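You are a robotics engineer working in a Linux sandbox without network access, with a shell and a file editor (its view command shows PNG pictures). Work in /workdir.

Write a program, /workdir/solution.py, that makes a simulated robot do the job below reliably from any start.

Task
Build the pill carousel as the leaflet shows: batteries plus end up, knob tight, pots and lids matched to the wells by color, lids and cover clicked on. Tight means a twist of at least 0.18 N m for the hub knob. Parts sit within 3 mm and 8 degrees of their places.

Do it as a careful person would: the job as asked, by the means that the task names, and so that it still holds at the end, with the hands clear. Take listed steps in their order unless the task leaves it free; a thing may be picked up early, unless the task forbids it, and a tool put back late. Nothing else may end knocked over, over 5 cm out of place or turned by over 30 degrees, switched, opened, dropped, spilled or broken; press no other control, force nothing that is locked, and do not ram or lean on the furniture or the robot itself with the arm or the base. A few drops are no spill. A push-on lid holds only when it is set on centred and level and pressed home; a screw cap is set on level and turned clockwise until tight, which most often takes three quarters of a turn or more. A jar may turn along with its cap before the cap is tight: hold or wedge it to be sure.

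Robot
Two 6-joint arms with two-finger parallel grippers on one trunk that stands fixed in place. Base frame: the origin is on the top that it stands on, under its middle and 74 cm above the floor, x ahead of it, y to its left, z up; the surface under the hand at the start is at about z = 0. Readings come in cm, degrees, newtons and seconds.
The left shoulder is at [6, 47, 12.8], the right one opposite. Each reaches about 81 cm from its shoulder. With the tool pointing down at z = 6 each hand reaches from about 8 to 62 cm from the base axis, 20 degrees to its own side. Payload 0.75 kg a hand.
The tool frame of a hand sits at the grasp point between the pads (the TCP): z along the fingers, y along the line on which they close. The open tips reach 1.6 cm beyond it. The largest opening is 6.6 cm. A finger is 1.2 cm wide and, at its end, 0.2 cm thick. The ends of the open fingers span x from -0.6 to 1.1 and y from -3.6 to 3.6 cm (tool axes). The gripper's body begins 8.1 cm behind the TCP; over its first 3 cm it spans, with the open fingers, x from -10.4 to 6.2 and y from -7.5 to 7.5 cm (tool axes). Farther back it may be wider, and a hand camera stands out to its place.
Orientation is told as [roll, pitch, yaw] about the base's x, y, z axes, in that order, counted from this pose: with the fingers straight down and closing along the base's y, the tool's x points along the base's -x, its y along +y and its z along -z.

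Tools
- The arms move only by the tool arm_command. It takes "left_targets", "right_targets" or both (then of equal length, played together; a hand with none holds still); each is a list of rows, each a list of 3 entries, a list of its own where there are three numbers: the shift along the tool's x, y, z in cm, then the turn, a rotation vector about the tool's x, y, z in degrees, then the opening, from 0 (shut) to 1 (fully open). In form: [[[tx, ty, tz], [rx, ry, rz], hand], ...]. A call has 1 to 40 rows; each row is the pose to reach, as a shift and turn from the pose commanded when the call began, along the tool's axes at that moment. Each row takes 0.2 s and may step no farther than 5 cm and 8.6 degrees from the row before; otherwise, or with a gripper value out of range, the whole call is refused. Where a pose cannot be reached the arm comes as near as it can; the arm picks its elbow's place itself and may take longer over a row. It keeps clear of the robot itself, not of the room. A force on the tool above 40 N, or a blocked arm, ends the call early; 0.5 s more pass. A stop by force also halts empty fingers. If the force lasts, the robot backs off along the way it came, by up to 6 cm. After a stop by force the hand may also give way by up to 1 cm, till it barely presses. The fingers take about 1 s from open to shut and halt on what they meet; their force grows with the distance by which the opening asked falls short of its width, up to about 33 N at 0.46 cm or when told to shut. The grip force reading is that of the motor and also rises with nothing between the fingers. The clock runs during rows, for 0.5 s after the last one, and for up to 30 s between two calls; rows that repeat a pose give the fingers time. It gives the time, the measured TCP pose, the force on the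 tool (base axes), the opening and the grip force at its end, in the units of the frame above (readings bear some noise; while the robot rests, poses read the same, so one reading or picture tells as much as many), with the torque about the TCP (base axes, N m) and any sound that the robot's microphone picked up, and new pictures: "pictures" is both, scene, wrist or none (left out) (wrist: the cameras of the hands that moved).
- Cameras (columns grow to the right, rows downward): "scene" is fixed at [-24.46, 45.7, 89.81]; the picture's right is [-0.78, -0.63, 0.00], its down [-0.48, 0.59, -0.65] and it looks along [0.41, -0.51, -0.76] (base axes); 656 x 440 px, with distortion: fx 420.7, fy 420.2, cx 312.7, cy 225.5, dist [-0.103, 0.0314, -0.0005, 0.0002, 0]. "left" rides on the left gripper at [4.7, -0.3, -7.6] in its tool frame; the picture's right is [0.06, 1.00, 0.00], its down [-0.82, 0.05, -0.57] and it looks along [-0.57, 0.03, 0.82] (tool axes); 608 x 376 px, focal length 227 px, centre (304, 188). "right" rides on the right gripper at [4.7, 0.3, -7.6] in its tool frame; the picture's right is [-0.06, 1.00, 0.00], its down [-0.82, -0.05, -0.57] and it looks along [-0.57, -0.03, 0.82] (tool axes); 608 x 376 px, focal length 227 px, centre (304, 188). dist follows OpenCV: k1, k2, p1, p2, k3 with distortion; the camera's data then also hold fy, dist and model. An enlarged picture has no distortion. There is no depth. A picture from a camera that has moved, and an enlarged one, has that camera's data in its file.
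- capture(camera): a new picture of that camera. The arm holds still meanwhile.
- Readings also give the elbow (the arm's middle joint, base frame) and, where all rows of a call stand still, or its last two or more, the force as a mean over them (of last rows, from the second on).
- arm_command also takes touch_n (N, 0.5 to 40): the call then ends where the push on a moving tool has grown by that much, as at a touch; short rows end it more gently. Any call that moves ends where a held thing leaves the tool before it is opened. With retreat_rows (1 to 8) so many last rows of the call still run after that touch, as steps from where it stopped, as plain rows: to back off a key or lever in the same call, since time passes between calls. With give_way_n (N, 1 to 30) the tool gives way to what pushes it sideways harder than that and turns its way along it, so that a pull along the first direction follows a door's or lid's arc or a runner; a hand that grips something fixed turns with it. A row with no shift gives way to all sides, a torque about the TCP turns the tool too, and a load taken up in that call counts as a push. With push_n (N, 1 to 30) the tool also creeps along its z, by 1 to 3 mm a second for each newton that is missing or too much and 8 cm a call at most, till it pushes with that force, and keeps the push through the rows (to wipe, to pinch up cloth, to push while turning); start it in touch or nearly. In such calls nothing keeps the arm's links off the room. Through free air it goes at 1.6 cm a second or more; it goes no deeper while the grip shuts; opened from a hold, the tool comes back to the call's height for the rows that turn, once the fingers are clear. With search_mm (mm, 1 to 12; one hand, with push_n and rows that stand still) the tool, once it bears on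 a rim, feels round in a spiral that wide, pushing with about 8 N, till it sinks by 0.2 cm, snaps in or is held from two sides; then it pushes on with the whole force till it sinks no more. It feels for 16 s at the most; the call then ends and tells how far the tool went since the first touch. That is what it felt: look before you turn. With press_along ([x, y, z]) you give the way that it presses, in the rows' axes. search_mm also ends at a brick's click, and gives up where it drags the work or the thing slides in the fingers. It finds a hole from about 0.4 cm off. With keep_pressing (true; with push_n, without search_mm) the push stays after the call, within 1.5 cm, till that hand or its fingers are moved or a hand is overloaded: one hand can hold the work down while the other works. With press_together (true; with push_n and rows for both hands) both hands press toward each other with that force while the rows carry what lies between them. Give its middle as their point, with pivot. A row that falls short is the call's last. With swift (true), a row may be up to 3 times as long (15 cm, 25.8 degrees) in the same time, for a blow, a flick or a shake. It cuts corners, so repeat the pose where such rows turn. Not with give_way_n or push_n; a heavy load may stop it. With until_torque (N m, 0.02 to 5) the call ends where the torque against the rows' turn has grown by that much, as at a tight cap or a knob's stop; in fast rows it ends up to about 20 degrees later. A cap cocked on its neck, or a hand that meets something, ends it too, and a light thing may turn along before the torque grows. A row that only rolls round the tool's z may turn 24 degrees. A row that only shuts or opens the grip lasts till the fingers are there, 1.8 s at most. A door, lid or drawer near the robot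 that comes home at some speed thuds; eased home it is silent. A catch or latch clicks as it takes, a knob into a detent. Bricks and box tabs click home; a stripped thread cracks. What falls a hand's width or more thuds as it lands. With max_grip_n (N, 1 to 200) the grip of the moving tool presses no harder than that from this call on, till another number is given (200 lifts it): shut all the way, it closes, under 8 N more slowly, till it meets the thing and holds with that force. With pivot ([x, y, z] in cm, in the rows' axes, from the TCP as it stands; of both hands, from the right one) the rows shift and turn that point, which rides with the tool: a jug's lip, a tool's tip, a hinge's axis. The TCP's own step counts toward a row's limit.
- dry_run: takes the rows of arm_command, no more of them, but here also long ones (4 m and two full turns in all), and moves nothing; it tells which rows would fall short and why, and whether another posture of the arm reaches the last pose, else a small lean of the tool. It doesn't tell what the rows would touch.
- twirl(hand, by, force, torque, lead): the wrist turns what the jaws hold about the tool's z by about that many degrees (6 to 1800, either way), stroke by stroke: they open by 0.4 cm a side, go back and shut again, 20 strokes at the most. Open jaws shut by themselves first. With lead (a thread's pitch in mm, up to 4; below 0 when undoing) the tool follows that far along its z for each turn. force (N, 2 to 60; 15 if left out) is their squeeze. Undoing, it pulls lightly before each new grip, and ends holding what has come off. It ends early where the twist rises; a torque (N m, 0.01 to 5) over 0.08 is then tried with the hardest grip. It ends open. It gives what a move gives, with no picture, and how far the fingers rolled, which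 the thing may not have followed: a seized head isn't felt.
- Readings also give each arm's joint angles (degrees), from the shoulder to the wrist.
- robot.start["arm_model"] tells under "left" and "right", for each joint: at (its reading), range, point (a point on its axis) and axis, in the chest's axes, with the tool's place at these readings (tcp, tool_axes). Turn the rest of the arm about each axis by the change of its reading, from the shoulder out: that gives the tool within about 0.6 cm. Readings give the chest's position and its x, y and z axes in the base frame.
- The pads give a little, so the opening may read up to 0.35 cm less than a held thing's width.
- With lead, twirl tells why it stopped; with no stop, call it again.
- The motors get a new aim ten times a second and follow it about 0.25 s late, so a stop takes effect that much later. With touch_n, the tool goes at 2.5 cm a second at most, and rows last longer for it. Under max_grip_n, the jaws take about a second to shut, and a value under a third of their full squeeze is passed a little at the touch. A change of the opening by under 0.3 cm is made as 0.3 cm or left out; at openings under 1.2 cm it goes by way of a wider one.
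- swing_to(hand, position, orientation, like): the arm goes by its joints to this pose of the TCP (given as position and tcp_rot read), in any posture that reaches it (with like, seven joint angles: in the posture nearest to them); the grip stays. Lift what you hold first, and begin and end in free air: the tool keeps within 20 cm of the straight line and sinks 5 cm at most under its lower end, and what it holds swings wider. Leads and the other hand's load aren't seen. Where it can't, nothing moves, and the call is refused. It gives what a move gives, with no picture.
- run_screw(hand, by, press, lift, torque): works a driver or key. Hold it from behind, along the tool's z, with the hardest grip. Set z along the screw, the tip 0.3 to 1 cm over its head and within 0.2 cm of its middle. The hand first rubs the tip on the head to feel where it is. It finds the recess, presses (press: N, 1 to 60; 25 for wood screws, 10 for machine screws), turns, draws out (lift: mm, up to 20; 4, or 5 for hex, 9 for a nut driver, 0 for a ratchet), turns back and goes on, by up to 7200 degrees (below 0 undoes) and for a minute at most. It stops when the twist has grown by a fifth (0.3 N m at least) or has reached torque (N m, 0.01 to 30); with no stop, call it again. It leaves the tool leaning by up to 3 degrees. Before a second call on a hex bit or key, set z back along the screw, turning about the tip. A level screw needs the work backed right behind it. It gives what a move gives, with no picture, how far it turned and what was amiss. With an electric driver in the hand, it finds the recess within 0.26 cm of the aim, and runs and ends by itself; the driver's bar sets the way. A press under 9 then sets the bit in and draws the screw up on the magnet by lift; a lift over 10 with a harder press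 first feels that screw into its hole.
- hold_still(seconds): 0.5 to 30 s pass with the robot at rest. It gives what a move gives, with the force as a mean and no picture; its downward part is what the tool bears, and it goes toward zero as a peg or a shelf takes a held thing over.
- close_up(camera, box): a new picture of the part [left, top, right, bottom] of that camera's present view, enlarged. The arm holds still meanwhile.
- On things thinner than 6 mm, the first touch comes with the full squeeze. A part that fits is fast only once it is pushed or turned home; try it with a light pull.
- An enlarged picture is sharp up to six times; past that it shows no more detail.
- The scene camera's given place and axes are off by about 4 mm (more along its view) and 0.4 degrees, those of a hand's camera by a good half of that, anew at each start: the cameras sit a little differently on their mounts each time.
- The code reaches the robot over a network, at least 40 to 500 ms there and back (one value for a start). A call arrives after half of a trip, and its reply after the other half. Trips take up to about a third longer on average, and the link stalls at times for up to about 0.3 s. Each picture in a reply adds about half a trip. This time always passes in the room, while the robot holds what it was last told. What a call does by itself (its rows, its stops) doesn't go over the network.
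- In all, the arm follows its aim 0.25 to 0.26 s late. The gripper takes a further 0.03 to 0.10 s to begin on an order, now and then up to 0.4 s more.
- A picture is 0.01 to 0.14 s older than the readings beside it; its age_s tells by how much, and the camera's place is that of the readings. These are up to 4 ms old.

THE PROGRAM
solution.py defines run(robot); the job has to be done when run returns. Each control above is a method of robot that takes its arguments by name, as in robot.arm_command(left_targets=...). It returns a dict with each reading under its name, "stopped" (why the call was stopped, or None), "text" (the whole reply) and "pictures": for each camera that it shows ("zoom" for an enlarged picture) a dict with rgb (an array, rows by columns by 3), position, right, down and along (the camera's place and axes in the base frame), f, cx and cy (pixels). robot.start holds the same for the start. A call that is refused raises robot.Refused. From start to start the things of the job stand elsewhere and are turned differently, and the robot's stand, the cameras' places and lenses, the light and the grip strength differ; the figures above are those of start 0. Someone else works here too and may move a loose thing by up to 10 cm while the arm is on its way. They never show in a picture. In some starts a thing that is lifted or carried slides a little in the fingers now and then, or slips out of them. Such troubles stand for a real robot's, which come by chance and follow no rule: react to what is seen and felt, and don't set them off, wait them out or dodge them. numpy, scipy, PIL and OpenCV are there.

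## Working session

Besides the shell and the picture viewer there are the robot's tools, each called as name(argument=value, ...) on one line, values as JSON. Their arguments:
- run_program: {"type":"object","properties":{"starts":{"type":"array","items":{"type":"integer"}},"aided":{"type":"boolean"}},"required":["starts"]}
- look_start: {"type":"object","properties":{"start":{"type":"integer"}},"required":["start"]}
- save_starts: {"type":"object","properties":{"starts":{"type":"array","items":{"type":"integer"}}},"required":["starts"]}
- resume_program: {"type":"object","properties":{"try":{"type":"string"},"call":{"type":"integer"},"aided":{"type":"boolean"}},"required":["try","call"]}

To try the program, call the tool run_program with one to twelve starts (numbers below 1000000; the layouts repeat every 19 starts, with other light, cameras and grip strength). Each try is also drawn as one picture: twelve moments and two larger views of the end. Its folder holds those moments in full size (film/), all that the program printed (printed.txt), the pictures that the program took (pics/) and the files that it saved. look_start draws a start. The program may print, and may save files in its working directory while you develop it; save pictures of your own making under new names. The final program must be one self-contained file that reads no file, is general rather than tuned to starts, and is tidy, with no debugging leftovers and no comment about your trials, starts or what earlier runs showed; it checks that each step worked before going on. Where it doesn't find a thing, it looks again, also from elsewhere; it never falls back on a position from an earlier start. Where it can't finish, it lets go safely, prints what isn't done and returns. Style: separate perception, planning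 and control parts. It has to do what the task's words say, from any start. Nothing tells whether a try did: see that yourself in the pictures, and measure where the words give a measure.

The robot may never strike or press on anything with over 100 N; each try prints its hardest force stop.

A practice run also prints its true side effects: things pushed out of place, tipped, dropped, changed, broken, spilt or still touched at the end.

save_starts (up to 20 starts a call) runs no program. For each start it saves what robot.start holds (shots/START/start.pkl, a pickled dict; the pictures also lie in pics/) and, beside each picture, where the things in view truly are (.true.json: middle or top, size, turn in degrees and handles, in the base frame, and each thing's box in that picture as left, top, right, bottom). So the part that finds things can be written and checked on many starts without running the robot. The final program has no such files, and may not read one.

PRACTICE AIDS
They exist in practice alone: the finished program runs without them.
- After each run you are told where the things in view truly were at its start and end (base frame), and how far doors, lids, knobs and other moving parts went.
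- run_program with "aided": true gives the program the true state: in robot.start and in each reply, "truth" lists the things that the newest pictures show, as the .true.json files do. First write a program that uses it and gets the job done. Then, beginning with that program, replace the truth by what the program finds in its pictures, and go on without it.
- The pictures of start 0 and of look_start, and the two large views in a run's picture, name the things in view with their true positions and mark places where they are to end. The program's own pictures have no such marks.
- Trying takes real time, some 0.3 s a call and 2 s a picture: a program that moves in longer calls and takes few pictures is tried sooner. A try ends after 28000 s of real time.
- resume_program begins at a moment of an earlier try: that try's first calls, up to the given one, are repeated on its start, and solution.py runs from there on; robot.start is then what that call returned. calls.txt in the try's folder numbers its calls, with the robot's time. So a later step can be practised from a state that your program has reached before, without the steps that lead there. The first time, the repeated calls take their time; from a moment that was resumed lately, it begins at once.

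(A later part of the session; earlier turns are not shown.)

```bash
cd /workdir && cat src/e_belief.py src/f_sight.py
```

```text
# ======================================================================================
# Perception: one Kalman filter for the arms' errors, the cameras' mounts and the parts' places.
# ======================================================================================

GATE = 7.0


class Belief:
    """An arm's state is its joints' offsets and sag and its camera's turn and shift; a part's is x, y, yaw."""

    ARM_DOUBT = [1.0, 1.0, 1.0, 2.5, 2.5, 4.0] + [0, 0.3, 0.3, 0, 0.8, 0] + [0.2] * 3 + [0.17] * 3
    SCENE_DOUBT = [0.35] * 3 + [0.5] * 3

    def __init__(self):
        self.mean, self.spread, self.slots = np.zeros(0), np.zeros((0, 0)), {}
        for hand in SIDES:
            self.reset(hand, np.zeros(len(self.ARM_DOUBT)), self.ARM_DOUBT)
        self.reset('scene', np.zeros(6), self.SCENE_DOUBT)

    def reset(self, key, mean, doubt):
        if key not in self.slots:
            self.slots[key] = np.arange(len(mean)) + len(self.mean)
            self.mean, self.spread = np.pad(self.mean, (0, len(mean))), np.pad(self.spread, (0, len(mean)))
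        slot = self.slots[key]
        self.mean[slot] = mean
        self.spread[slot] = self.spread[:, slot] = 0
        self.loosen(key, doubt)

    def loosen(self, key, doubt):
        self.spread[self.slots[key], self.slots[key]] += np.square(doubt)

    def state(self, key):
        return self.mean[self.slots[key]]

    def joint_error(self, hand, joints):
        state = self.state(hand)
        return state[:6] + state[6:12] * gravity_load(hand, joints)

    def true_tool(self, hand, read):
        joints = joints_for(hand, read)
        return tool_at(hand, joints + self.joint_error(hand, joints)) @ inverse(tool_at(hand, joints)) @ read

    def read_joints(self, hand, tool):
        joints = joints_for(hand, tool)
        return joints - self.joint_error(hand, joints)

    def mount(self, hand):
        state = self.state(hand)
        return pose(turn(state[12:15]) @ MOUNTS[hand][:3, :3], MOUNTS[hand][:3, 3] + state[15:])

    def camera(self, source, read_camera):
        if source in SIDES:
            return self.true_tool(source, read_camera @ inverse(MOUNTS[source])) @ self.mount(source)
        state = self.state(source)
        return pose(turn(state[:3]) @ read_camera[:3, :3], read_camera[:3, 3] + state[3:])

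    def place(self, part, frame, doubt=1.0, carrier=None):
        """Start afresh on a part that rests at this pose; from now on it moves with its carrier, if it has one."""
        frame = inverse(self.pose_of(carrier)) @ frame if carrier else frame
        part.carrier, part.attitude = carrier, inverse(standing(*frame[:2, 3], 0, yaw_of(frame))) @ frame
        self.reset(part, [*frame[:2, 3], yaw_of(frame)], [doubt, doubt, 10 * doubt])

    def pose_of(self, part):
        x, y, yaw = self.state(part)
        return (self.pose_of(part.carrier) if part.carrier else UPRIGHT) @ standing(x, y, 0, yaw) @ part.attitude

    def unsettle(self, part, shift):
        """Allow that a part's stack has shifted by about so much, and that its members have moved within their play."""
        for member in part.stack:
            self.loosen(member, [0.03, 0.03, 0.8] if member.carrier else [shift, shift, 5 * shift])

    def update(self, keys, expect, fit, noise):
        """Take in a fitted pose unless it is too surprising; returns by how many deviations it was."""
        def miss():
            expected = expect()
            return np.r_[turn_vector(fit.pose[:3, :3] @ expected[:3, :3].T), fit.pose[:3, 3] - expected[:3, 3]]

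        residual, jacobian = miss(), np.zeros((6, len(self.mean)))
        for index in np.concatenate([self.slots[key] for key in keys]):
            self.mean[index] += 1e-3
            jacobian[:, index] = (residual - miss()) / 1e-3
            self.mean[index] -= 1e-3
        noise = noise + 4 * np.linalg.inv(fit.information + 1e-5 * np.eye(6))
        weight = np.linalg.inv(jacobian @ self.spread @ jacobian.T + noise)
        surprise = math.sqrt(residual @ weight @ residual)
        if surprise < GATE:
            gain = self.spread @ jacobian.T @ weight / max(1.0, surprise / 4) ** 2
            self.mean += gain @ residual
            self.spread -= gain @ jacobian @ self.spread
            self.spread = (self.spread + self.spread.T) / 2
        return surprise

    def see(self, view, part, fit):
        """Take in a resting part's fit in a view; returns how surprising it was."""
        sight = fit.pose[:3, 3] - view.eye
        noise = np.diag([part.kind.tilt_doubt ** 2] * 3 + [0.02 ** 2] * 3)
        noise[3:, 3:] += np.outer(sight, sight) * part.kind.size_doubt ** 2
        assumed = view.camera
        return self.update((view.source, *part.stack), lambda: assumed @ inverse(
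            self.camera(view.source, view.read_camera)) @ self.pose_of(part), fit, noise)


# ======================================================================================
# Perception: finding the parts, telling their colours and keeping track of them.
# ======================================================================================

TINTS = {'red': (359, 9, 0.72), 'orange': (23, 7, 0.75), 'yellow': (43, 8, 0.78), 'green': (120, 25, 0.45),
         'blue': (224, 14, 0.55), 'purple': (278, 18, 0.48), 'pink': (339, 10, 0.4)}


def colour_cost(seen, colour):
    if seen is None:
        return 2.0
    hue, spread, saturation = TINTS[colour]
    return math.hypot(wrap(seen[0] - hue) / spread, (seen[1] - saturation) / 0.2)


def looks_like(kind, seen):
    """Whether a tint could be that of this kind of part."""
    if seen is None:
        return False
    hue, saturation, brightness = seen
    if kind in (POT, LID):
        return saturation > 0.2 and min(colour_cost(seen, colour) for colour in COLOURS) < 3
    if kind is BUSHING:
        return 20 < hue < 60 and saturation > 0.45
    if kind in (BASE, KNOB):
        return brightness < 0.6 and saturation * brightness < 0.17
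    return saturation < 0.35 and (kind is BATTERY or brightness > 0.25)


def agrees(part, seen):
    """Whether a tint speaks for no other colour than the part's."""
    return not part.colour or colour_cost(seen, part.colour) < min(colour_cost(seen, colour) for colour in COLOURS) + 1


def is_home(kind, offset):
    """Whether a part with this pose relative to its seat counts as being in it."""
    turned = kind is WHEEL and abs(yaw_of(offset)) > 5
    return np.linalg.norm(offset[:2, 3]) < 0.28 and abs(offset[2, 3]) < 0.4 and tilt_of(offset) < 6 and not turned


@dataclass
class Hold:
    """A part between a hand's fingers, with its pose in the axes of that hand's camera as it was gripped and as last seen."""
    hand: str
    part: Part
    gripped: np.ndarray
    seen: np.ndarray


class World:
    """The parts and what is known of their places."""

    def __init__(self):
        self.belief, self.hold = Belief(), None
        self.leaflet, self.base, self.wheel, self.cover, self.bushing, self.knob = (
            Part(kind) for kind in (LEAFLET, BASE, WHEEL, COVER, BUSHING, KNOB))
        self.batteries = [Part(BATTERY), Part(BATTERY)]
        self.pots, self.lids = ({colour: Part(kind, colour) for colour in COLOURS} for kind in (POT, LID))
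        self.parts = [self.leaflet, self.base, self.wheel, *self.pots.values(), *self.lids.values(), self.cover,
                      *self.batteries, self.knob, self.bushing]

    def pose_of(self, part):
        return self.belief.pose_of(part)

    def seat_pose(self, seat):
        return self.pose_of(seat.carrier) @ seat.offset

    def take_hold(self, hand, part, held):
        self.belief.place(part, self.pose_of(part))
        seen = inverse(self.belief.mount(hand)) @ held
        part.state, self.hold = 'held', Hold(hand, part, seen, seen)

    def held_pose(self):
        """The held part's pose in the tool's axes."""
        return self.belief.mount(self.hold.hand) @ self.hold.seen

    def is_holding(self, hand):
        return self.hold is not None and self.hold.hand == hand

    def lost(self, kind=None):
        return [part for part in self.parts if part.state == 'lost' and kind in (None, part.kind)]

    def solids(self, near, within, but=()):
        """The (shape, pose) pairs of the resting parts around a point."""
        resting = [(part, self.pose_of(part)) for part in self.parts
                   if part not in but and all(member.state in ('loose', 'fitted') for member in part.stack)]
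        return [(part.kind.shape, frame) for part, frame in resting
                if np.linalg.norm(frame[:2, 3] - near[:2]) < within + part.kind.radius + 7 * (part.kind is BASE)]

    def room_at(self, points, but=()):
        """How far points just above the table are from the known things."""
        points = np.c_[points[:, :2], np.full(len(points), 0.2)]
        room = FIXTURES.distances(points)
        for shape, frame in self.solids(points.mean(0), np.ptp(points, axis=0).max() + 12, but):
            room = np.minimum(room, shape.distances(carry(inverse(frame), points)))
        return room


class Eyes:
    """Takes pictures and feeds what they show to the world."""

    def __init__(self, link, world):
        self.link, self.world, self.belief = link, world, world.belief
        self.lenses = {source: View(picture) for source, picture in link.robot.start['pictures'].items()}

    def take(self, source, box=None):
        lens = self.lenses[source]
        box = box or [0, 0, lens.width, lens.height]
        picture = self.link.call('close_up', camera=source, box=[float(value) for value in box])['pictures']['zoom']
        return self.correct(View(picture, source, self.link.readings.get(f'{source}_finger_gap')))

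    def correct(self, view):
        """Bring a view's camera, and the fingers and their load before it, up to date with the belief."""
        view.camera = self.belief.camera(view.source, view.read_camera)
        if view.source in SIDES:
            view.blockers = [(fingers_shape(view.gap), self.tool_of(view))]
        if self.world.is_holding(view.source):
            view.blockers.append((self.world.hold.part.kind.shape, view.camera @ self.world.hold.seen))
        return view

    def tool_of(self, view):
        return view.camera @ inverse(self.belief.mount(view.source))

    def aim_at(self, source, points, tool=None):
        """An enlarged picture that holds these points; a hand's camera needs its tool's pose."""
        lens = self.lenses[source]
        if source in SIDES:
            lens.camera = tool @ self.belief.mount(source)
        size = np.array([lens.width, lens.height], float)
        pixels = np.clip(lens.project(points), 0, size)
        extent = size * np.clip((np.ptp(pixels, axis=0) / size).max(), 0.25, 1)
        corner = np.clip((pixels.min(0) + pixels.max(0) - extent) / 2, 0, size - extent)
        return self.take(source, [*corner, *(corner + extent)])

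    def around(self, part, frame):
        return self.world.solids(frame[:3, 3], part.kind.radius + 5, [part])

    def observe(self, view, part, radius, slack=RESTING, yaws=(0,)):
        """Look for a resting part near its believed place and take in what shows; tells whether it is there."""
        frame = self.world.pose_of(part)
        others = self.around(part, frame)
        fit = match(self.correct(view), part.kind.shape, [spun(frame, yaw) for yaw in yaws], radius, slack, others)
        likely = fit.support > 0.42 and fit.count > 25 and agrees(part, skin_tint(view, part.kind, fit.pose, others))
        surprise = self.belief.see(view, part, fit) if likely else math.inf
        note('   observe', part, view.source, 'sup', fit.support, fit.count, 'miss', fit.pose[:3, 3] - frame[:3, 3], turn_vector(fit.pose[:3, :3] @ frame[:3, :3].T), 'sur', surprise, 'now', self.belief.state(part), 'tint', skin_tint(view, part.kind, fit.pose, others))  #dev
        return surprise < GATE

    def missing(self, view, parts):
        """Those of the resting parts that ought to show plainly in a view and don't."""
        for part in parts:
            frame = self.world.pose_of(part)
            others = self.around(part, frame)
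            if part.kind.radius > 15 * view.pixel_size(frame[:3, 3]) and share_in_sight(view, part.kind.shape, frame, others) > 0.8:
                fit = match(view, part.kind.shape, [frame], 1.0, RESTING, others)
                note('   audit', part, fit.support, fit.count)  #dev
                if fit.support < 0.35:
                    yield part

    def candidates(self, view, kind, attitude):
        """Fits of this kind of part on the free table, each with its merit."""
        small = min(kind.radius, 2.4)
        for frame, scale in comb(view, kind, attitude, lambda points: self.world.room_at(points) > small - 0.8,
                                 len(self.world.lost(kind)) + 2):
            others = self.world.solids(frame[:3, 3], kind.radius + 5)
            fit = polish(view, kind.shape, frame, scale, (2, 2, 6, 1, 1, 0.6), others)
            fit.tint = skin_tint(view, kind, fit.pose, others)
            merit = fit.support * min(1.0, 0.3 + share_in_sight(view, kind.shape, fit.pose, others)) if fit.count else 0
            if merit > 0.35: note('   cand', kind.name, view.source, 'merit', merit, fit.support, fit.count, fit.pose[:3, 3], yaw_of(fit.pose), fit.tint, looks_like(kind, fit.tint))  #dev
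            if merit > kind.least_merit and looks_like(kind, fit.tint):
                yield merit, view, fit, frame

    def find(self, kind, views, attitude=UPRIGHT):
        """Give the lost parts of a kind the places of the best candidates in these views."""
        lost, chosen, sure = self.world.lost(kind), [], 0
        for view in views:
            if sure < len(lost):
                chosen = sorted(chosen + list(self.candidates(self.correct(view), kind, attitude)), key=lambda found: -found[0])
                chosen = [found for k, found in enumerate(chosen)
                          if all(distance(found[3], other[3]) > 1.6 * max(kind.radius, 2) for other in chosen[:k])]
                sure = sum(found[0] > kind.least_merit + 0.15 for found in chosen)
        costs = np.array([[-4 * merit + (colour_cost(fit.tint, part.colour) if part.colour else 0) for part in lost]
                          for merit, _, fit, _ in chosen]).reshape(len(chosen), len(lost))
        for row, column in zip(*linear_sum_assignment(np.minimum(costs, 0))):
            if costs[row, column] < 0:
                self.adopt(lost[column], *chosen[row][1:])

    def adopt(self, part, view, fit, frame):
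        """Begin to track a part from a fit and the resting pose that goes with it."""
        if part.kind is WHEEL:
            fit.pose = self.match_wells(view, fit.pose)
        if part.kind is BATTERY and is_lying(frame):
            fit.pose, frame = self.match_ends(view, fit.pose, frame)
        if part.kind.period or is_lying(frame):
            frame = spun(frame, yaw_of(fit.pose) - yaw_of(frame))
        self.belief.place(part, frame, 2.0)
        part.state = 'loose'
        if part.kind is not LEAFLET:
            self.belief.see(view, part, fit)
        note('found', part, self.belief.state(part), 'sup', fit.support, fit.tint)  #dev

    def match_wells(self, view, frame):
        """The wheel's pose, turned by whole wells so that their colours agree."""
        seen = [tint(view, carry(frame, circle(2.14, WELL_RIM, WELLS[colour]))) for colour in COLOURS]
        shift = min(range(7), key=lambda k: sum(min(colour_cost(seen[(i + k) % 7], colour), 4) for i, colour in enumerate(COLOURS)))
        return frame @ standing(0, 0, 0, -shift * 360 / 7)

    @staticmethod
    def match_ends(view, *frames):
        """These poses of a lying battery, turned end for end if its green end shows where the silver one should."""
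        ends = [carry(frames[0], [[0, 0, z] for z in np.linspace(low, low + 1, 8)]) for low in (0.5, 3.5)]
        redness = [np.median(view.sample(view.lab, view.project(end + 0.8 * UP))[:, 1]) for end in ends]
        note('   ends', redness)  #dev
        flip = pose(turn([180, 0, 0]), [0, 0, BATTERY.height]) if redness[0] > redness[1] else UPRIGHT
        return [frame @ flip for frame in frames]

    def calibrate(self, part, views):
        """Learn the arms' errors from every view that shows enough of a large part."""
        for view in views:
            frame = self.world.pose_of(part)
            if view.source in SIDES and share_in_sight(self.correct(view), part.kind.shape, frame) > 0.35:
                self.observe(view, part, 3.0, VAGUE, (-4, 0, 4))

    def measure_hold(self, view):
        """Take in how the held part sits between the fingers; tells whether it shows there."""
        hold, tool = self.world.hold, self.tool_of(self.correct(view))
        view.blockers.pop()
        frame, pads = view.camera @ hold.gripped, carry(tool, [0, 0, TIP - 0.5])
        strays = [pose(None, pads - drop * UP) @ pose(turn(swing * tool[:3, 1])) @ shifted(frame, -pads)
                  for swing in (-30, -20, -10, 0, 10, 20, 30) for drop in (0, 0.8)]
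        fit, firm = verify(view, hold.part.kind.shape, frame, self.around(hold.part, frame), strays)
        note('   in hand', hold.part, 'sup', fit.support, fit.count, 'firm' if firm else 'SLID', 'pos', (inverse(tool) @ fit.pose)[:3, 3], 'moved', tool[:3, :3].T @ (fit.pose[:3, 3] - frame[:3, 3]), tool[:3, :3].T @ turn_vector(fit.pose[:3, :3] @ frame[:3, :3].T), 'tint', skin_tint(view, hold.part.kind, fit.pose))  #dev
        if fit.support > 0.4:
            hold.seen = inverse(view.camera) @ fit.pose
            hold.gripped = hold.gripped if firm else hold.seen
        return fit.support > 0.4

    def measure_seated(self, view, part):
        """The pose of a part that has just been let go, or None if it doesn't show where it was left."""
        frame = self.world.pose_of(part)
        strays = [shifted(frame, lift * UP) for lift in (0, 0.7, 1.4, 2.1)]
        fit, firm = verify(self.correct(view), part.kind.shape, frame, self.around(part, frame), strays)
        note('   seated', part, 'sup', fit.support, fit.count, firm, fit.pose[:3, 3] - frame[:3, 3], tilt_of(fit.pose))  #dev
        if fit.support < 0.42:
            return None
        if firm and self.belief.see(view, part, fit) < GATE:
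            return self.world.pose_of(part)
        return fit.pose
```

```bash
cd /workdir && cat src/g_plan.py src/h_control.py
```

```text
# ======================================================================================
# Planning: which hand takes a part, how it is turned, and which way it goes.
# ======================================================================================

PRECISE_STRETCH, FULL_STRETCH = 58.6, 59.8
LEANS, STEEP_LEANS = (0, 10, 20, 28), (45, 53, 60, -30, -38)
RELAY_COST = 3.0
PLAY = (0.9, 0.6, 0.35)


@dataclass
class Grasp:
    """One end of a move: the tool's pose, and how far each finger stands off the part while open."""
    cost: float = math.inf
    tool: np.ndarray = None
    play: float = 0.0


@dataclass
class Move:
    """`stop` is a resting pose on the way to the seat, or None if the move ends there."""
    hand: str = ''
    take: Grasp = None
    leave: Grasp = None
    stop: np.ndarray = None
    cost: float = math.inf


def bearing(hand, frame):
    return heading(frame[:3, 3] - shoulder(hand))


def tool_yaw(tool):
    return heading(tool[:3, 1]) - 90


def twist_of(hand, tool):
    return wrap(tool_yaw(tool) - bearing(hand, tool))


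def around(hand, radius, angle, z, lean=0.0):
    """A tool pose that points away from the shoulder; positive angles are on the arm's outer side."""
    angle *= SIDES[hand]
    return pose(pointing(angle, lean), [*(shoulder(hand)[:2] + radius * spin(2, angle)[:2, 0]), z])


def within_reach(hand, tool):
    wrist = tool[:3, 3] - HAND * tool[:3, 2] - shoulder(hand)
    excess = math.hypot(*wrist[:2]) - math.sqrt(max(FULL_STRETCH ** 2 - wrist[2] ** 2, 0))
    return shifted(tool, -max(excess, 0) * unit(wrist * [1, 1, 0]))


def grip_pose(kind, point, yaw, lean):
    """The tool's pose with the fingertips' pads at this point."""
    axes = pointing(yaw, lean)
    return pose(axes, point - axes @ [0 if kind is KNOB else 0.2, 0, TIP - 0.15 - 0.5 * math.sin(math.radians(abs(lean)))])


def grip_point(kind, frame):
    if is_lying(frame):
        return carry(frame, [0, 0, 0.62 * kind.height]) + max(1.15 - kind.radius, 0) * UP
    return carry(frame, [0, 0, kind.height - kind.bite + 0.15])


def cheapest(options):
    return min(options, key=lambda option: option.cost)


def outline(kind):
    """Points on a part's outside."""
    if kind is COVER:
        return np.array(list(itertools.product((-2.36, 0, 2.36), np.linspace(-4.36, 4.36, 5), (0, 4.47))))
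    top = WELL_RIM if kind is WHEEL else kind.height
    return np.r_[circle(kind.radius, 0, count=int(8 + 4 * kind.radius)), circle(kind.radius, top, count=12), [[0, 0, 0]]]


class Planner:
    def __init__(self, world):
        self.world = world

    def obstacles(self, near, within, but=()):
        return [(FIXTURES, np.eye(4)), *self.world.solids(near, within, but)]

    @staticmethod
    def room(points, obstacles):
        """How far each point is from the table and the obstacles."""
        room = points[:, 2].copy()
        for shape, frame in obstacles:
            room = np.minimum(room, shape.distances(carry(inverse(frame), points)))
        return room

    def grasp_at(self, hand, kind, tool, obstacles):
        """What it costs to bring the hand down to this pose and to open or shut it there."""
        raised = shifted(tool, 3 * UP)
        joints = joints_for(hand, tool)
        if stretch(hand, raised) > PRECISE_STRETCH or (np.abs(joints - JOINT_RANGE.mean(1)) > np.ptp(JOINT_RANGE, axis=1) / 2 - 8).any():
            return Grasp()
        best = Grasp()
        for play in PLAY:
            points, needs = hand_points(min(kind.width + 2 * play, WIDEST))
            low = carry(tool, points)
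            spare = self.room(np.r_[low, low + 6 * UP], obstacles) - np.tile(needs, 2)
            spare[:len(low)] += (low[:, 2] < 0.6) * 0.3
            cost = (max(stretch(hand, raised) - 54, 0) ** 2 / 20 + abs(twist_of(hand, tool)) / 150 + (PLAY[0] - play)
                    + 4 * max(0.5 - spare.min(), 0))
            if spare.min() > 0 and cost < best.cost:
                best = Grasp(cost, tool, play)
            if spare.min() > 0.5 or spare.min() < -0.8:
                break
        return best

    def grasps(self, hand, part, frame, lean):
        """The grasps of a part at this pose, by their yaw relative to it."""
        obstacles = self.obstacles(frame[:3, 3], 16, [part])
        yaws = (0, 180) if is_lying(frame) else (90, 270) if part.kind is COVER else range(0, 360, 15)
        point = grip_point(part.kind, frame)
        return [self.grasp_at(hand, part.kind, grip_pose(part.kind, point, yaw_of(frame) + yaw, lean), obstacles) for yaw in yaws]

    def release(self, hand, part, held, goal):
        """The cheapest way to leave a part, held as it is, at its goal."""
        obstacles = self.obstacles(goal[:3, 3], 16, [part])
        step = 360 if part.kind is WHEEL or is_lying(goal) else part.kind.period or 15
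        return cheapest(self.grasp_at(hand, part.kind, spun(goal, yaw) @ inverse(held), obstacles) for yaw in np.arange(0, 360, step))

    @staticmethod
    def pair(hand, kind, lean, takes, leaves):
        """The cheapest move from these grasps at its two ends; the wheel must be held the same way at both."""
        pairs = zip(takes, leaves) if kind is WHEEL else [(cheapest(takes), cheapest(leaves))]
        return cheapest(Move(hand, take, leave, None, take.cost + leave.cost + abs(lean) / 10) for take, leave in pairs)

    def aside(self, hand, part, held, attitude, take=Grasp(0.0)):
        """The cheapest move that leaves a part, held so, on the free table; if it lies, then with its foot outward."""
        best = Move()
        for spot in self.free_spots(part, hand, count=12):
            rest = (spun(spot, 90) if is_lying(attitude) else spot) @ attitude
            leave = self.release(hand, part, held, rest)
            best = cheapest([best, Move(hand, take, leave, rest, take.cost + leave.cost + RELAY_COST * is_lying(rest))])
            if leave.cost < 1:
                break
        return best

    def onward(self, hand, part, held, goal, regrip):
        """The move for a part that is in the hand already: to its goal if that can be, else to where it can be gripped anew."""
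        askew = part.kind is KNOB and (angle_between(held[:3, 2], -UP) > 4 or abs(held[0, 3]) > 0.5)
        leave = Grasp() if regrip or askew else self.release(hand, part, held, goal)
        if leave.cost < math.inf and angle_between(leave.tool[:3, 2], -UP) < 35:
            return Move(hand, Grasp(0.0), leave, None, leave.cost)
        return cheapest(self.aside(hand, part, held, attitude) for attitude in part.kind.attitudes)

    def righting(self, part):
        """The next move that gets a lying part on its foot; it may first have to be laid where the hand has room to lean."""
        start = self.world.pose_of(part)
        for attitude, leans in ((UPRIGHT, STEEP_LEANS), (part.kind.lying, LEANS + STEEP_LEANS)):
            takes = sorted(((take.cost, hand, take) for hand in SIDES for lean in leans
                            for take in self.grasps(hand, part, start, lean) if take.cost < math.inf), key=lambda way: way[0])
            best = cheapest([Move(), *(self.aside(hand, part, inverse(take.tool) @ start, attitude, take) for _, hand, take in takes[:6])])
            if best.cost < math.inf:
                break
        return best

    def move(self, part, goal):
        """The next move that brings a part toward its goal, by way of a free spot if that is better."""
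        kind, start = part.kind, self.world.pose_of(part)
        if is_lying(start):
            return self.righting(part)
        ways = [(hand, lean) for hand in SIDES for lean in LEANS + (-10, -20) * (kind is COVER)]
        takes = {way: self.grasps(way[0], part, start, way[1]) for way in ways}
        leaves = {way: self.grasps(way[0], part, goal, way[1]) for way in ways if kind is not KNOB or way[1] == 0}
        best = cheapest(self.pair(way[0], kind, way[1], takes[way], leaves[way]) for way in leaves)
        first, second = (min(ends, key=lambda way: min(grasp.cost for grasp in ends[way]) + abs(way[1]) / 10) for ends in (takes, leaves))
        least = sum(min(grasp.cost for grasp in ends[way]) + abs(way[1]) / 10 for ends, way in ((takes, first), (leaves, second)))
        for spot in self.free_spots(part, first[0], second[0]) if least + RELAY_COST < best.cost else ():
            move = self.pair(first[0], kind, first[1], takes[first], self.grasps(first[0], part, spot, first[1]))
            onward = self.pair(second[0], kind, second[1], self.grasps(second[0], part, spot, second[1]), leaves[second])
            if move.cost + onward.cost + RELAY_COST < best.cost:
                best = Move(move.hand, move.take, move.leave, spot, move.cost + onward.cost + RELAY_COST)
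        return best

    def free_spots(self, part, *hands, count=6):
        """Resting poses on the free table that these hands reach with ease, the best first."""
        grid = np.array([(x, y, 0) for x in np.arange(6, 50, 1.5) for y in np.arange(-45, 46, 1.5)])
        room = self.world.room_at(grid, [part]) - part.kind.radius
        spans = np.array([np.linalg.norm(grid[:, :2] - shoulder(hand)[:2], axis=1) for hand in hands])
        high = self.room(grid + 9 * UP, self.obstacles(grid.mean(0), 70, [part]))
        merit = (np.minimum(room, 4) + 0.3 * np.minimum(high, 8) - 0.5 * np.maximum(spans - 49, 0).sum(0) - 0.3 * np.maximum(22 - spans, 0).sum(0)
                 - 0.02 * np.linalg.norm(grid - self.world.pose_of(part)[:3, 3], axis=1))
        spots = []
        for k in np.argsort(-merit):
            if room[k] > 1.2 and len(spots) < count and all(np.linalg.norm(grid[k] - spot[:3, 3]) > 4 for spot in spots):
                spots.append(standing(*grid[k], 0.5 * (bearing(hands[0], pose(None, grid[k])) + bearing(hands[-1], pose(None, grid[k]))) + 90))
        return spots

    @staticmethod
    def viewpoints(middle):
        """Hands and their poses for looking at a place from two sides, and then at the table around it, the nearest first."""
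        grid = sorted((np.array(place, float) for place in itertools.product((10, 26, 42, 58), range(-63, 64, 18))),
                      key=lambda place: np.linalg.norm(place - middle))
        for place, twist in [(middle, 0), (middle, 70), (middle, -70)] + [(place, 0) for place in grid]:
            hand = 'left' if place[1] > 0 else 'right'
            away = place - shoulder(hand)[:2]
            if np.linalg.norm(away) > 8:
                yaw, reach = heading(away) + twist, np.linalg.norm(away)
                axes = pointing(yaw, np.clip(1.5 * (reach - 50), 0, 18) * (twist == 0))
                spot = shoulder(hand)[:2] + unit(away) * np.clip(reach - 4 * (twist == 0), 17, 48)
                yield hand, pose(axes, [*spot, 17])

    def route(self, hand, start, goal, gap, load=None):
        """Tool poses from start to goal that keep the hand, and the points of its load, clear of everything."""
        points, needs = hand_points(gap)
        if load is not None:
            points, needs = np.r_[points, load], np.r_[needs, np.full(len(load), 0.1)]
        obstacles = self.obstacles((start[:3, 3] + goal[:3, 3]) / 2, distance(start, goal) / 2 + 30)
        best = (-math.inf, None)
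        for lift, bow in itertools.product((0, 2, 4, 6, 8, 11, 14, 18, 22), (0, 1, -1)):
            path = self.arch(hand, start, goal, min(start[2, 3], goal[2, 3]) + lift, bow)
            spare = (self.room(np.vstack([carry(tool, points) for tool in path]), obstacles).reshape(len(path), -1) - needs).min(1)
            gone = np.r_[0, np.cumsum(np.linalg.norm(np.diff([tool[:3, 3] for tool in path], axis=0), axis=1))]
            wanted = np.minimum(1.6, np.minimum(spare[0] + 0.15 * gone, spare[-1] + 0.15 * (gone[-1] - gone)))
            cramped = max(0, 15 - min(distance(tool, pose(None, shoulder(hand))) for tool in path[len(path) // 3:-len(path) // 3]))
            merit = (spare - wanted).min() - 0.1 * cramped
            if merit > best[0] + 0.05:
                best = (merit, path)
            if merit > -0.1:
                break
        if best[0] < -0.1: note('   tight route', best[0])  #dev
        return best[1]

    @staticmethod
    def arch(hand, start, goal, height, bow):
        """A path that rises to a height, crosses straight or bowed about the shoulder, and comes down."""
        ends, foot = np.array([start[:3, 3], goal[:3, 3]]), shoulder(hand) * [1, 1, 0]
        radii = np.linalg.norm(ends[:, :2] - foot[:2], axis=1)
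        bearings, twists = [bearing(hand, tool) for tool in (start, goal)], [twist_of(hand, tool) for tool in (start, goal)]
        leans = [turn_vector(spin(2, -tool_yaw(tool)) @ tool[:3, :3] @ TOOL_DOWN) for tool in (start, goal)]
        span = max(distance(start, goal), abs(twists[1] - twists[0]) / 5, np.linalg.norm(leans[1] - leans[0]) / 4, 1.0)
        path = []
        for t in np.linspace(0, 1, int(span / 1.5) + 2):
            straight = ends[0] + t * (ends[1] - ends[0])
            curved = foot + np.interp(t, (0, 1), radii) * spin(2, np.interp(t, (0, 1), bearings))[:, 0]
            place = curved if bow > 0 else straight + bow * 0.3 * min(span, 40) * math.sin(math.pi * t) * unit(curved - foot)
            yaw = heading(place - foot) + np.interp(t, (0, 1), twists)
            axes = spin(2, yaw) @ turn(leans[0] + t * (leans[1] - leans[0])) @ TOOL_DOWN
            path.append(pose(axes, [*place[:2], max(height, min(ends[:, 2]) if height > min(ends[:, 2]) else straight[2])]))
        for k, tool in enumerate(path):
            along = span * k / (len(path) - 1)
            tool[2, 3] = max(tool[2, 3], start[2, 3] - 0.7 * along, goal[2, 3] - 0.7 * (span - along))
        path = [start, *steps_between(start, path[0], 1.5), *path[1:], *steps_between(path[-1], goal, 1.5)]
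        return [start, *(within_reach(hand, tool) for tool in path[1:-1]), goal]


# ======================================================================================
# Control: moving an arm with soft, sticky joints to where it is truly wanted.
# ======================================================================================

STIFFNESS = np.radians([43, 265, 227, 10, 37, 10])
SHOULDER_JOINT, WRIST_JOINTS = 1, [3, 4]


class Mishap(Exception):
    """Something went otherwise than planned; the step can be tried again."""


class Link:
    """The line to the robot; it keeps the latest readings and the sounds heard."""

    def __init__(self, robot):
        self.robot, self.readings, self.sounds = robot, robot.start, ''

    def call(self, name, **arguments):
        try:
            reply = getattr(self.robot, name)(**arguments)
        except self.robot.Refused as refusal:
            raise Mishap(f'refused: {refusal}') from refusal
        if 'left_position' in reply:
            self.readings = reply
        self.sounds += ''.join(re.findall(r'heard:.*', reply['text']))
        return reply


class Arm:
    """`aim` is the commanded pose, `read` the one that the motors tell and `tool` the true one.

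    A joint rests anywhere in a band about its aim plus its sag. To turn it, the aim leads by the band's half
    width; to keep it still, the aim goes to the band's middle.
    """

    def __init__(self, link, belief, hand):
        self.link, self.belief, self.hand = link, belief, hand
        self.aim, self.aim_known, self.opening, self.bias = self.read, False, WIDEST, np.zeros(6)

    def reading(self, name):
        return self.link.readings[f'{self.hand}_{name}']

    @property
    def read(self):
        return pose(Rotation.from_euler('xyz', self.reading('tcp_rot'), degrees=True).as_matrix() @ TOOL_DOWN,
                    self.reading('position'))

    @property
    def joints(self):
        return joints_for(self.hand, self.read)

    @property
    def tool(self):
        return self.belief.true_tool(self.hand, self.read)

    @property
    def gap(self):
        return self.reading('finger_gap')

    def still(self, joints):
        """The aim at which the joints rest at these angles."""
        return joints - 0.46 * gravity_load(self.hand, joints) - self.bias

    def band(self, joints):
        return 0.22 + 0.245 * np.abs(gravity_load(self.hand, joints))

    def take_charge(self):
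        """In free air, tell the arm outright to be where it is, so that its aim is known."""
        aim = tool_at(self.hand, self.still(self.joints))
        self.link.call('swing_to', hand=self.hand, position=aim[:3, 3].tolist(), like=self.reading('joint angles'),
                       orientation=Rotation.from_matrix(aim[:3, :3] @ TOOL_DOWN).as_euler('xyz', degrees=True).tolist())
        self.aim, self.aim_known = aim, True

    def send(self, rows, end, **options):
        """One call with these shifts and turns, which leave the aim at the pose `end`."""
        rows = [[shift.tolist(), vector.tolist(), min(self.opening / WIDEST, 1.0)] for shift, vector in rows]
        reply = self.link.call('arm_command', **{f'{self.hand}_targets': rows}, **options)
        if reply['stopped']:
            self.aim, self.aim_known = self.read, False
            raise Mishap(reply['stopped'])
        self.aim = end

    def play(self, aims, **options):
        """Send aims that are given as joint angles."""
        poses = []
        for joints in aims:
            poses += steps_between(poses[-1] if poses else self.aim, tool_at(self.hand, joints), 4.8, 8.4)
        while poses:
            rows = [(move[:3, 3], turn_vector(move[:3, :3])) for move in inverse(self.aim) @ np.array(poses[:40])]
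            rows = list(itertools.takewhile(lambda row: np.linalg.norm(row[1]) < 165, rows))
            self.send(rows, poses[len(rows) - 1], **options)
            poses = poses[len(rows):]

    def lead(self, path, **options):
        """Bring the joints through these angles and keep them at the last ones."""
        path = np.array([self.joints, *path])
        ahead, behind = (np.clip(np.arange(1, len(path)) + k, 0, len(path) - 1) for k in (1, -3))
        ways = np.clip((path[ahead] - path[behind]) / 0.15, -1, 1)
        aims = [self.still(joints) + way * self.band(joints) for joints, way in zip(path[1:], ways)]
        self.play([*aims, aims[-1], aims[-1], self.still(path[-1])], **options)
        return self.joints - path[-1]

    def follow(self, tools, **options):
        return self.lead([self.belief.read_joints(self.hand, tool) for tool in tools], **options)

    def slide(self, *goals, pace=0.6):
        """Go straight from pose to pose."""
        self.follow([tool for a, b in zip([self.tool, *goals], goals) for tool in steps_between(a, b, pace)])
        note('   slide off', self.tool[:3, 3] - goals[-1][:3, 3], 'F', self.reading('contact_force'))  #dev

    def travel(self, path, pace):
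        """Follow a path through free air at up to `pace` cm a row, starting and ending gently."""
        lengths = [max(np.linalg.norm(b[:3, 3] - a[:3, 3]), pace * angle_apart(a, b) / 7.5, 1e-6) for a, b in zip(path, path[1:])]
        marks, tools, gone = np.r_[0, np.cumsum(lengths)], [], 0.0
        while gone < marks[-1]:
            gone = min(marks[-1], gone + min(pace, 0.8 + 0.5 * gone, 0.5 + 0.35 * (marks[-1] - gone)))
            k = min(np.searchsorted(marks, gone, side='right'), len(path) - 1)
            tools.append(between(path[k - 1], path[k], (gone - marks[k - 1]) / lengths[k - 1]))
        miss = self.follow(tools)
        note('   travel', self.hand, 'miss', miss, 'bias', self.bias)  #dev
        if self.aim_known:
            self.bias += 0.2 * np.clip(miss, -0.5, 0.5) * [0, 1, 1, 0, 1, 0]
        else:
            self.take_charge()

    def point_at(self, joints, point):
        """Where a point of the tool truly is when the motors tell these angles."""
        return carry(tool_at(self.hand, joints + self.belief.joint_error(self.hand, joints)), point)

    def dipped(self, joints, point, z):
        """The angles after the shoulder alone has brought a point of the tool to this height."""
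        joints = joints.copy()
        for _ in range(2):
            now = self.point_at(joints, point)
            joints[SHOULDER_JOINT] += math.degrees((now[2] - z) / np.linalg.norm((now - shoulder(self.hand))[:2]))
        return joints

    def dip(self, point, z):
        """Raise or lower a point of the tool by the shoulder alone, which hardly lets it stray sideways."""
        start, goal = self.joints, self.dipped(self.joints, point, z)
        lead = np.sign(goal - start) * self.band(goal)
        aims = np.tile(joints_for(self.hand, self.aim), (7, 1))
        moving = [self.still(start + share * (goal - start)) + lead for share in (0, 0.35, 0.7, 1, 1, 1)]
        aims[:, SHOULDER_JOINT] = np.array([*moving, self.still(goal)])[:, SHOULDER_JOINT]
        self.play(aims)
        note('   dip', 'moved', self.joints - goal)  #dev

    def line_up(self, point, target, tolerance, tries=6):
        """Turn the wrist until a dip would bring a point of the tool to the target; tells how far off it stays."""
        for attempt in range(tries + 1):
            joints = self.joints
            there = self.dipped(joints, point, target[2])
            miss = (self.point_at(there, point) - target)[:2]
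            note('   line up', attempt, miss)  #dev
            if np.linalg.norm(miss) < tolerance * (1 + 0.12 * attempt) or attempt == tries:
                return float(np.linalg.norm(miss))
            reach = np.array([self.point_at(self.dipped(there + step, point, target[2]), point) - self.point_at(there, point)
                              for step in np.eye(6)[WRIST_JOINTS]])[:, :2].T
            change = np.zeros(6)
            change[WRIST_JOINTS] = -np.linalg.solve(reach, miss)
            change[WRIST_JOINTS] *= np.abs(change[WRIST_JOINTS]) * np.linalg.norm(reach, axis=0) > 0.5 * tolerance
            self.shake(joints + change, np.sign(change))

    def shake(self, joints, ways):
        """Rock the chosen joints about these angles, ever less, so that they stick in the band's middle."""
        middle = np.where(ways, self.still(joints), joints_for(self.hand, self.aim))
        self.play([middle + ways * swing for swing in (0.9, -0.9, 0.8, -0.7, 0.6, -0.5, 0.4, -0.3, 0)])

    def press(self, point, force):
        """Bear straight down on what a point of the tool rests on."""
        joints = self.joints
        sink = np.array([self.point_at(joints - step / 2, point)[2] - self.point_at(joints + step / 2, point)[2] for step in np.eye(6)])
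        bend = force * np.degrees(sink) / 100 / STIFFNESS
        start, goal = joints_for(self.hand, self.aim), self.still(joints) + bend + np.clip(bend / 0.3, -1, 1) * self.band(joints)
        self.play([start + share * (goal - start) for share in (0.35, 0.7, 1, 1)])
        note('   press', force, 'z', self.point_at(self.joints, point), 'F', self.reading('contact_force'), self.link.sounds)  #dev

    def relax(self):
        self.play([self.still(self.joints)] * 2)

    def set_fingers(self, opening, **options):
        self.opening = opening
        self.send([np.zeros((2, 3))], self.aim, **options)

    def roll(self, angle, pace, **options):
        """Turn the hand about its own axis, clockwise as seen from behind it."""
        vectors = np.outer(np.linspace(0, angle, math.ceil(abs(angle) / pace) + 1)[1:], UP)
        self.send([(np.zeros(3), vector) for vector in vectors], self.aim @ pose(turn(vectors[-1])), **options)
```

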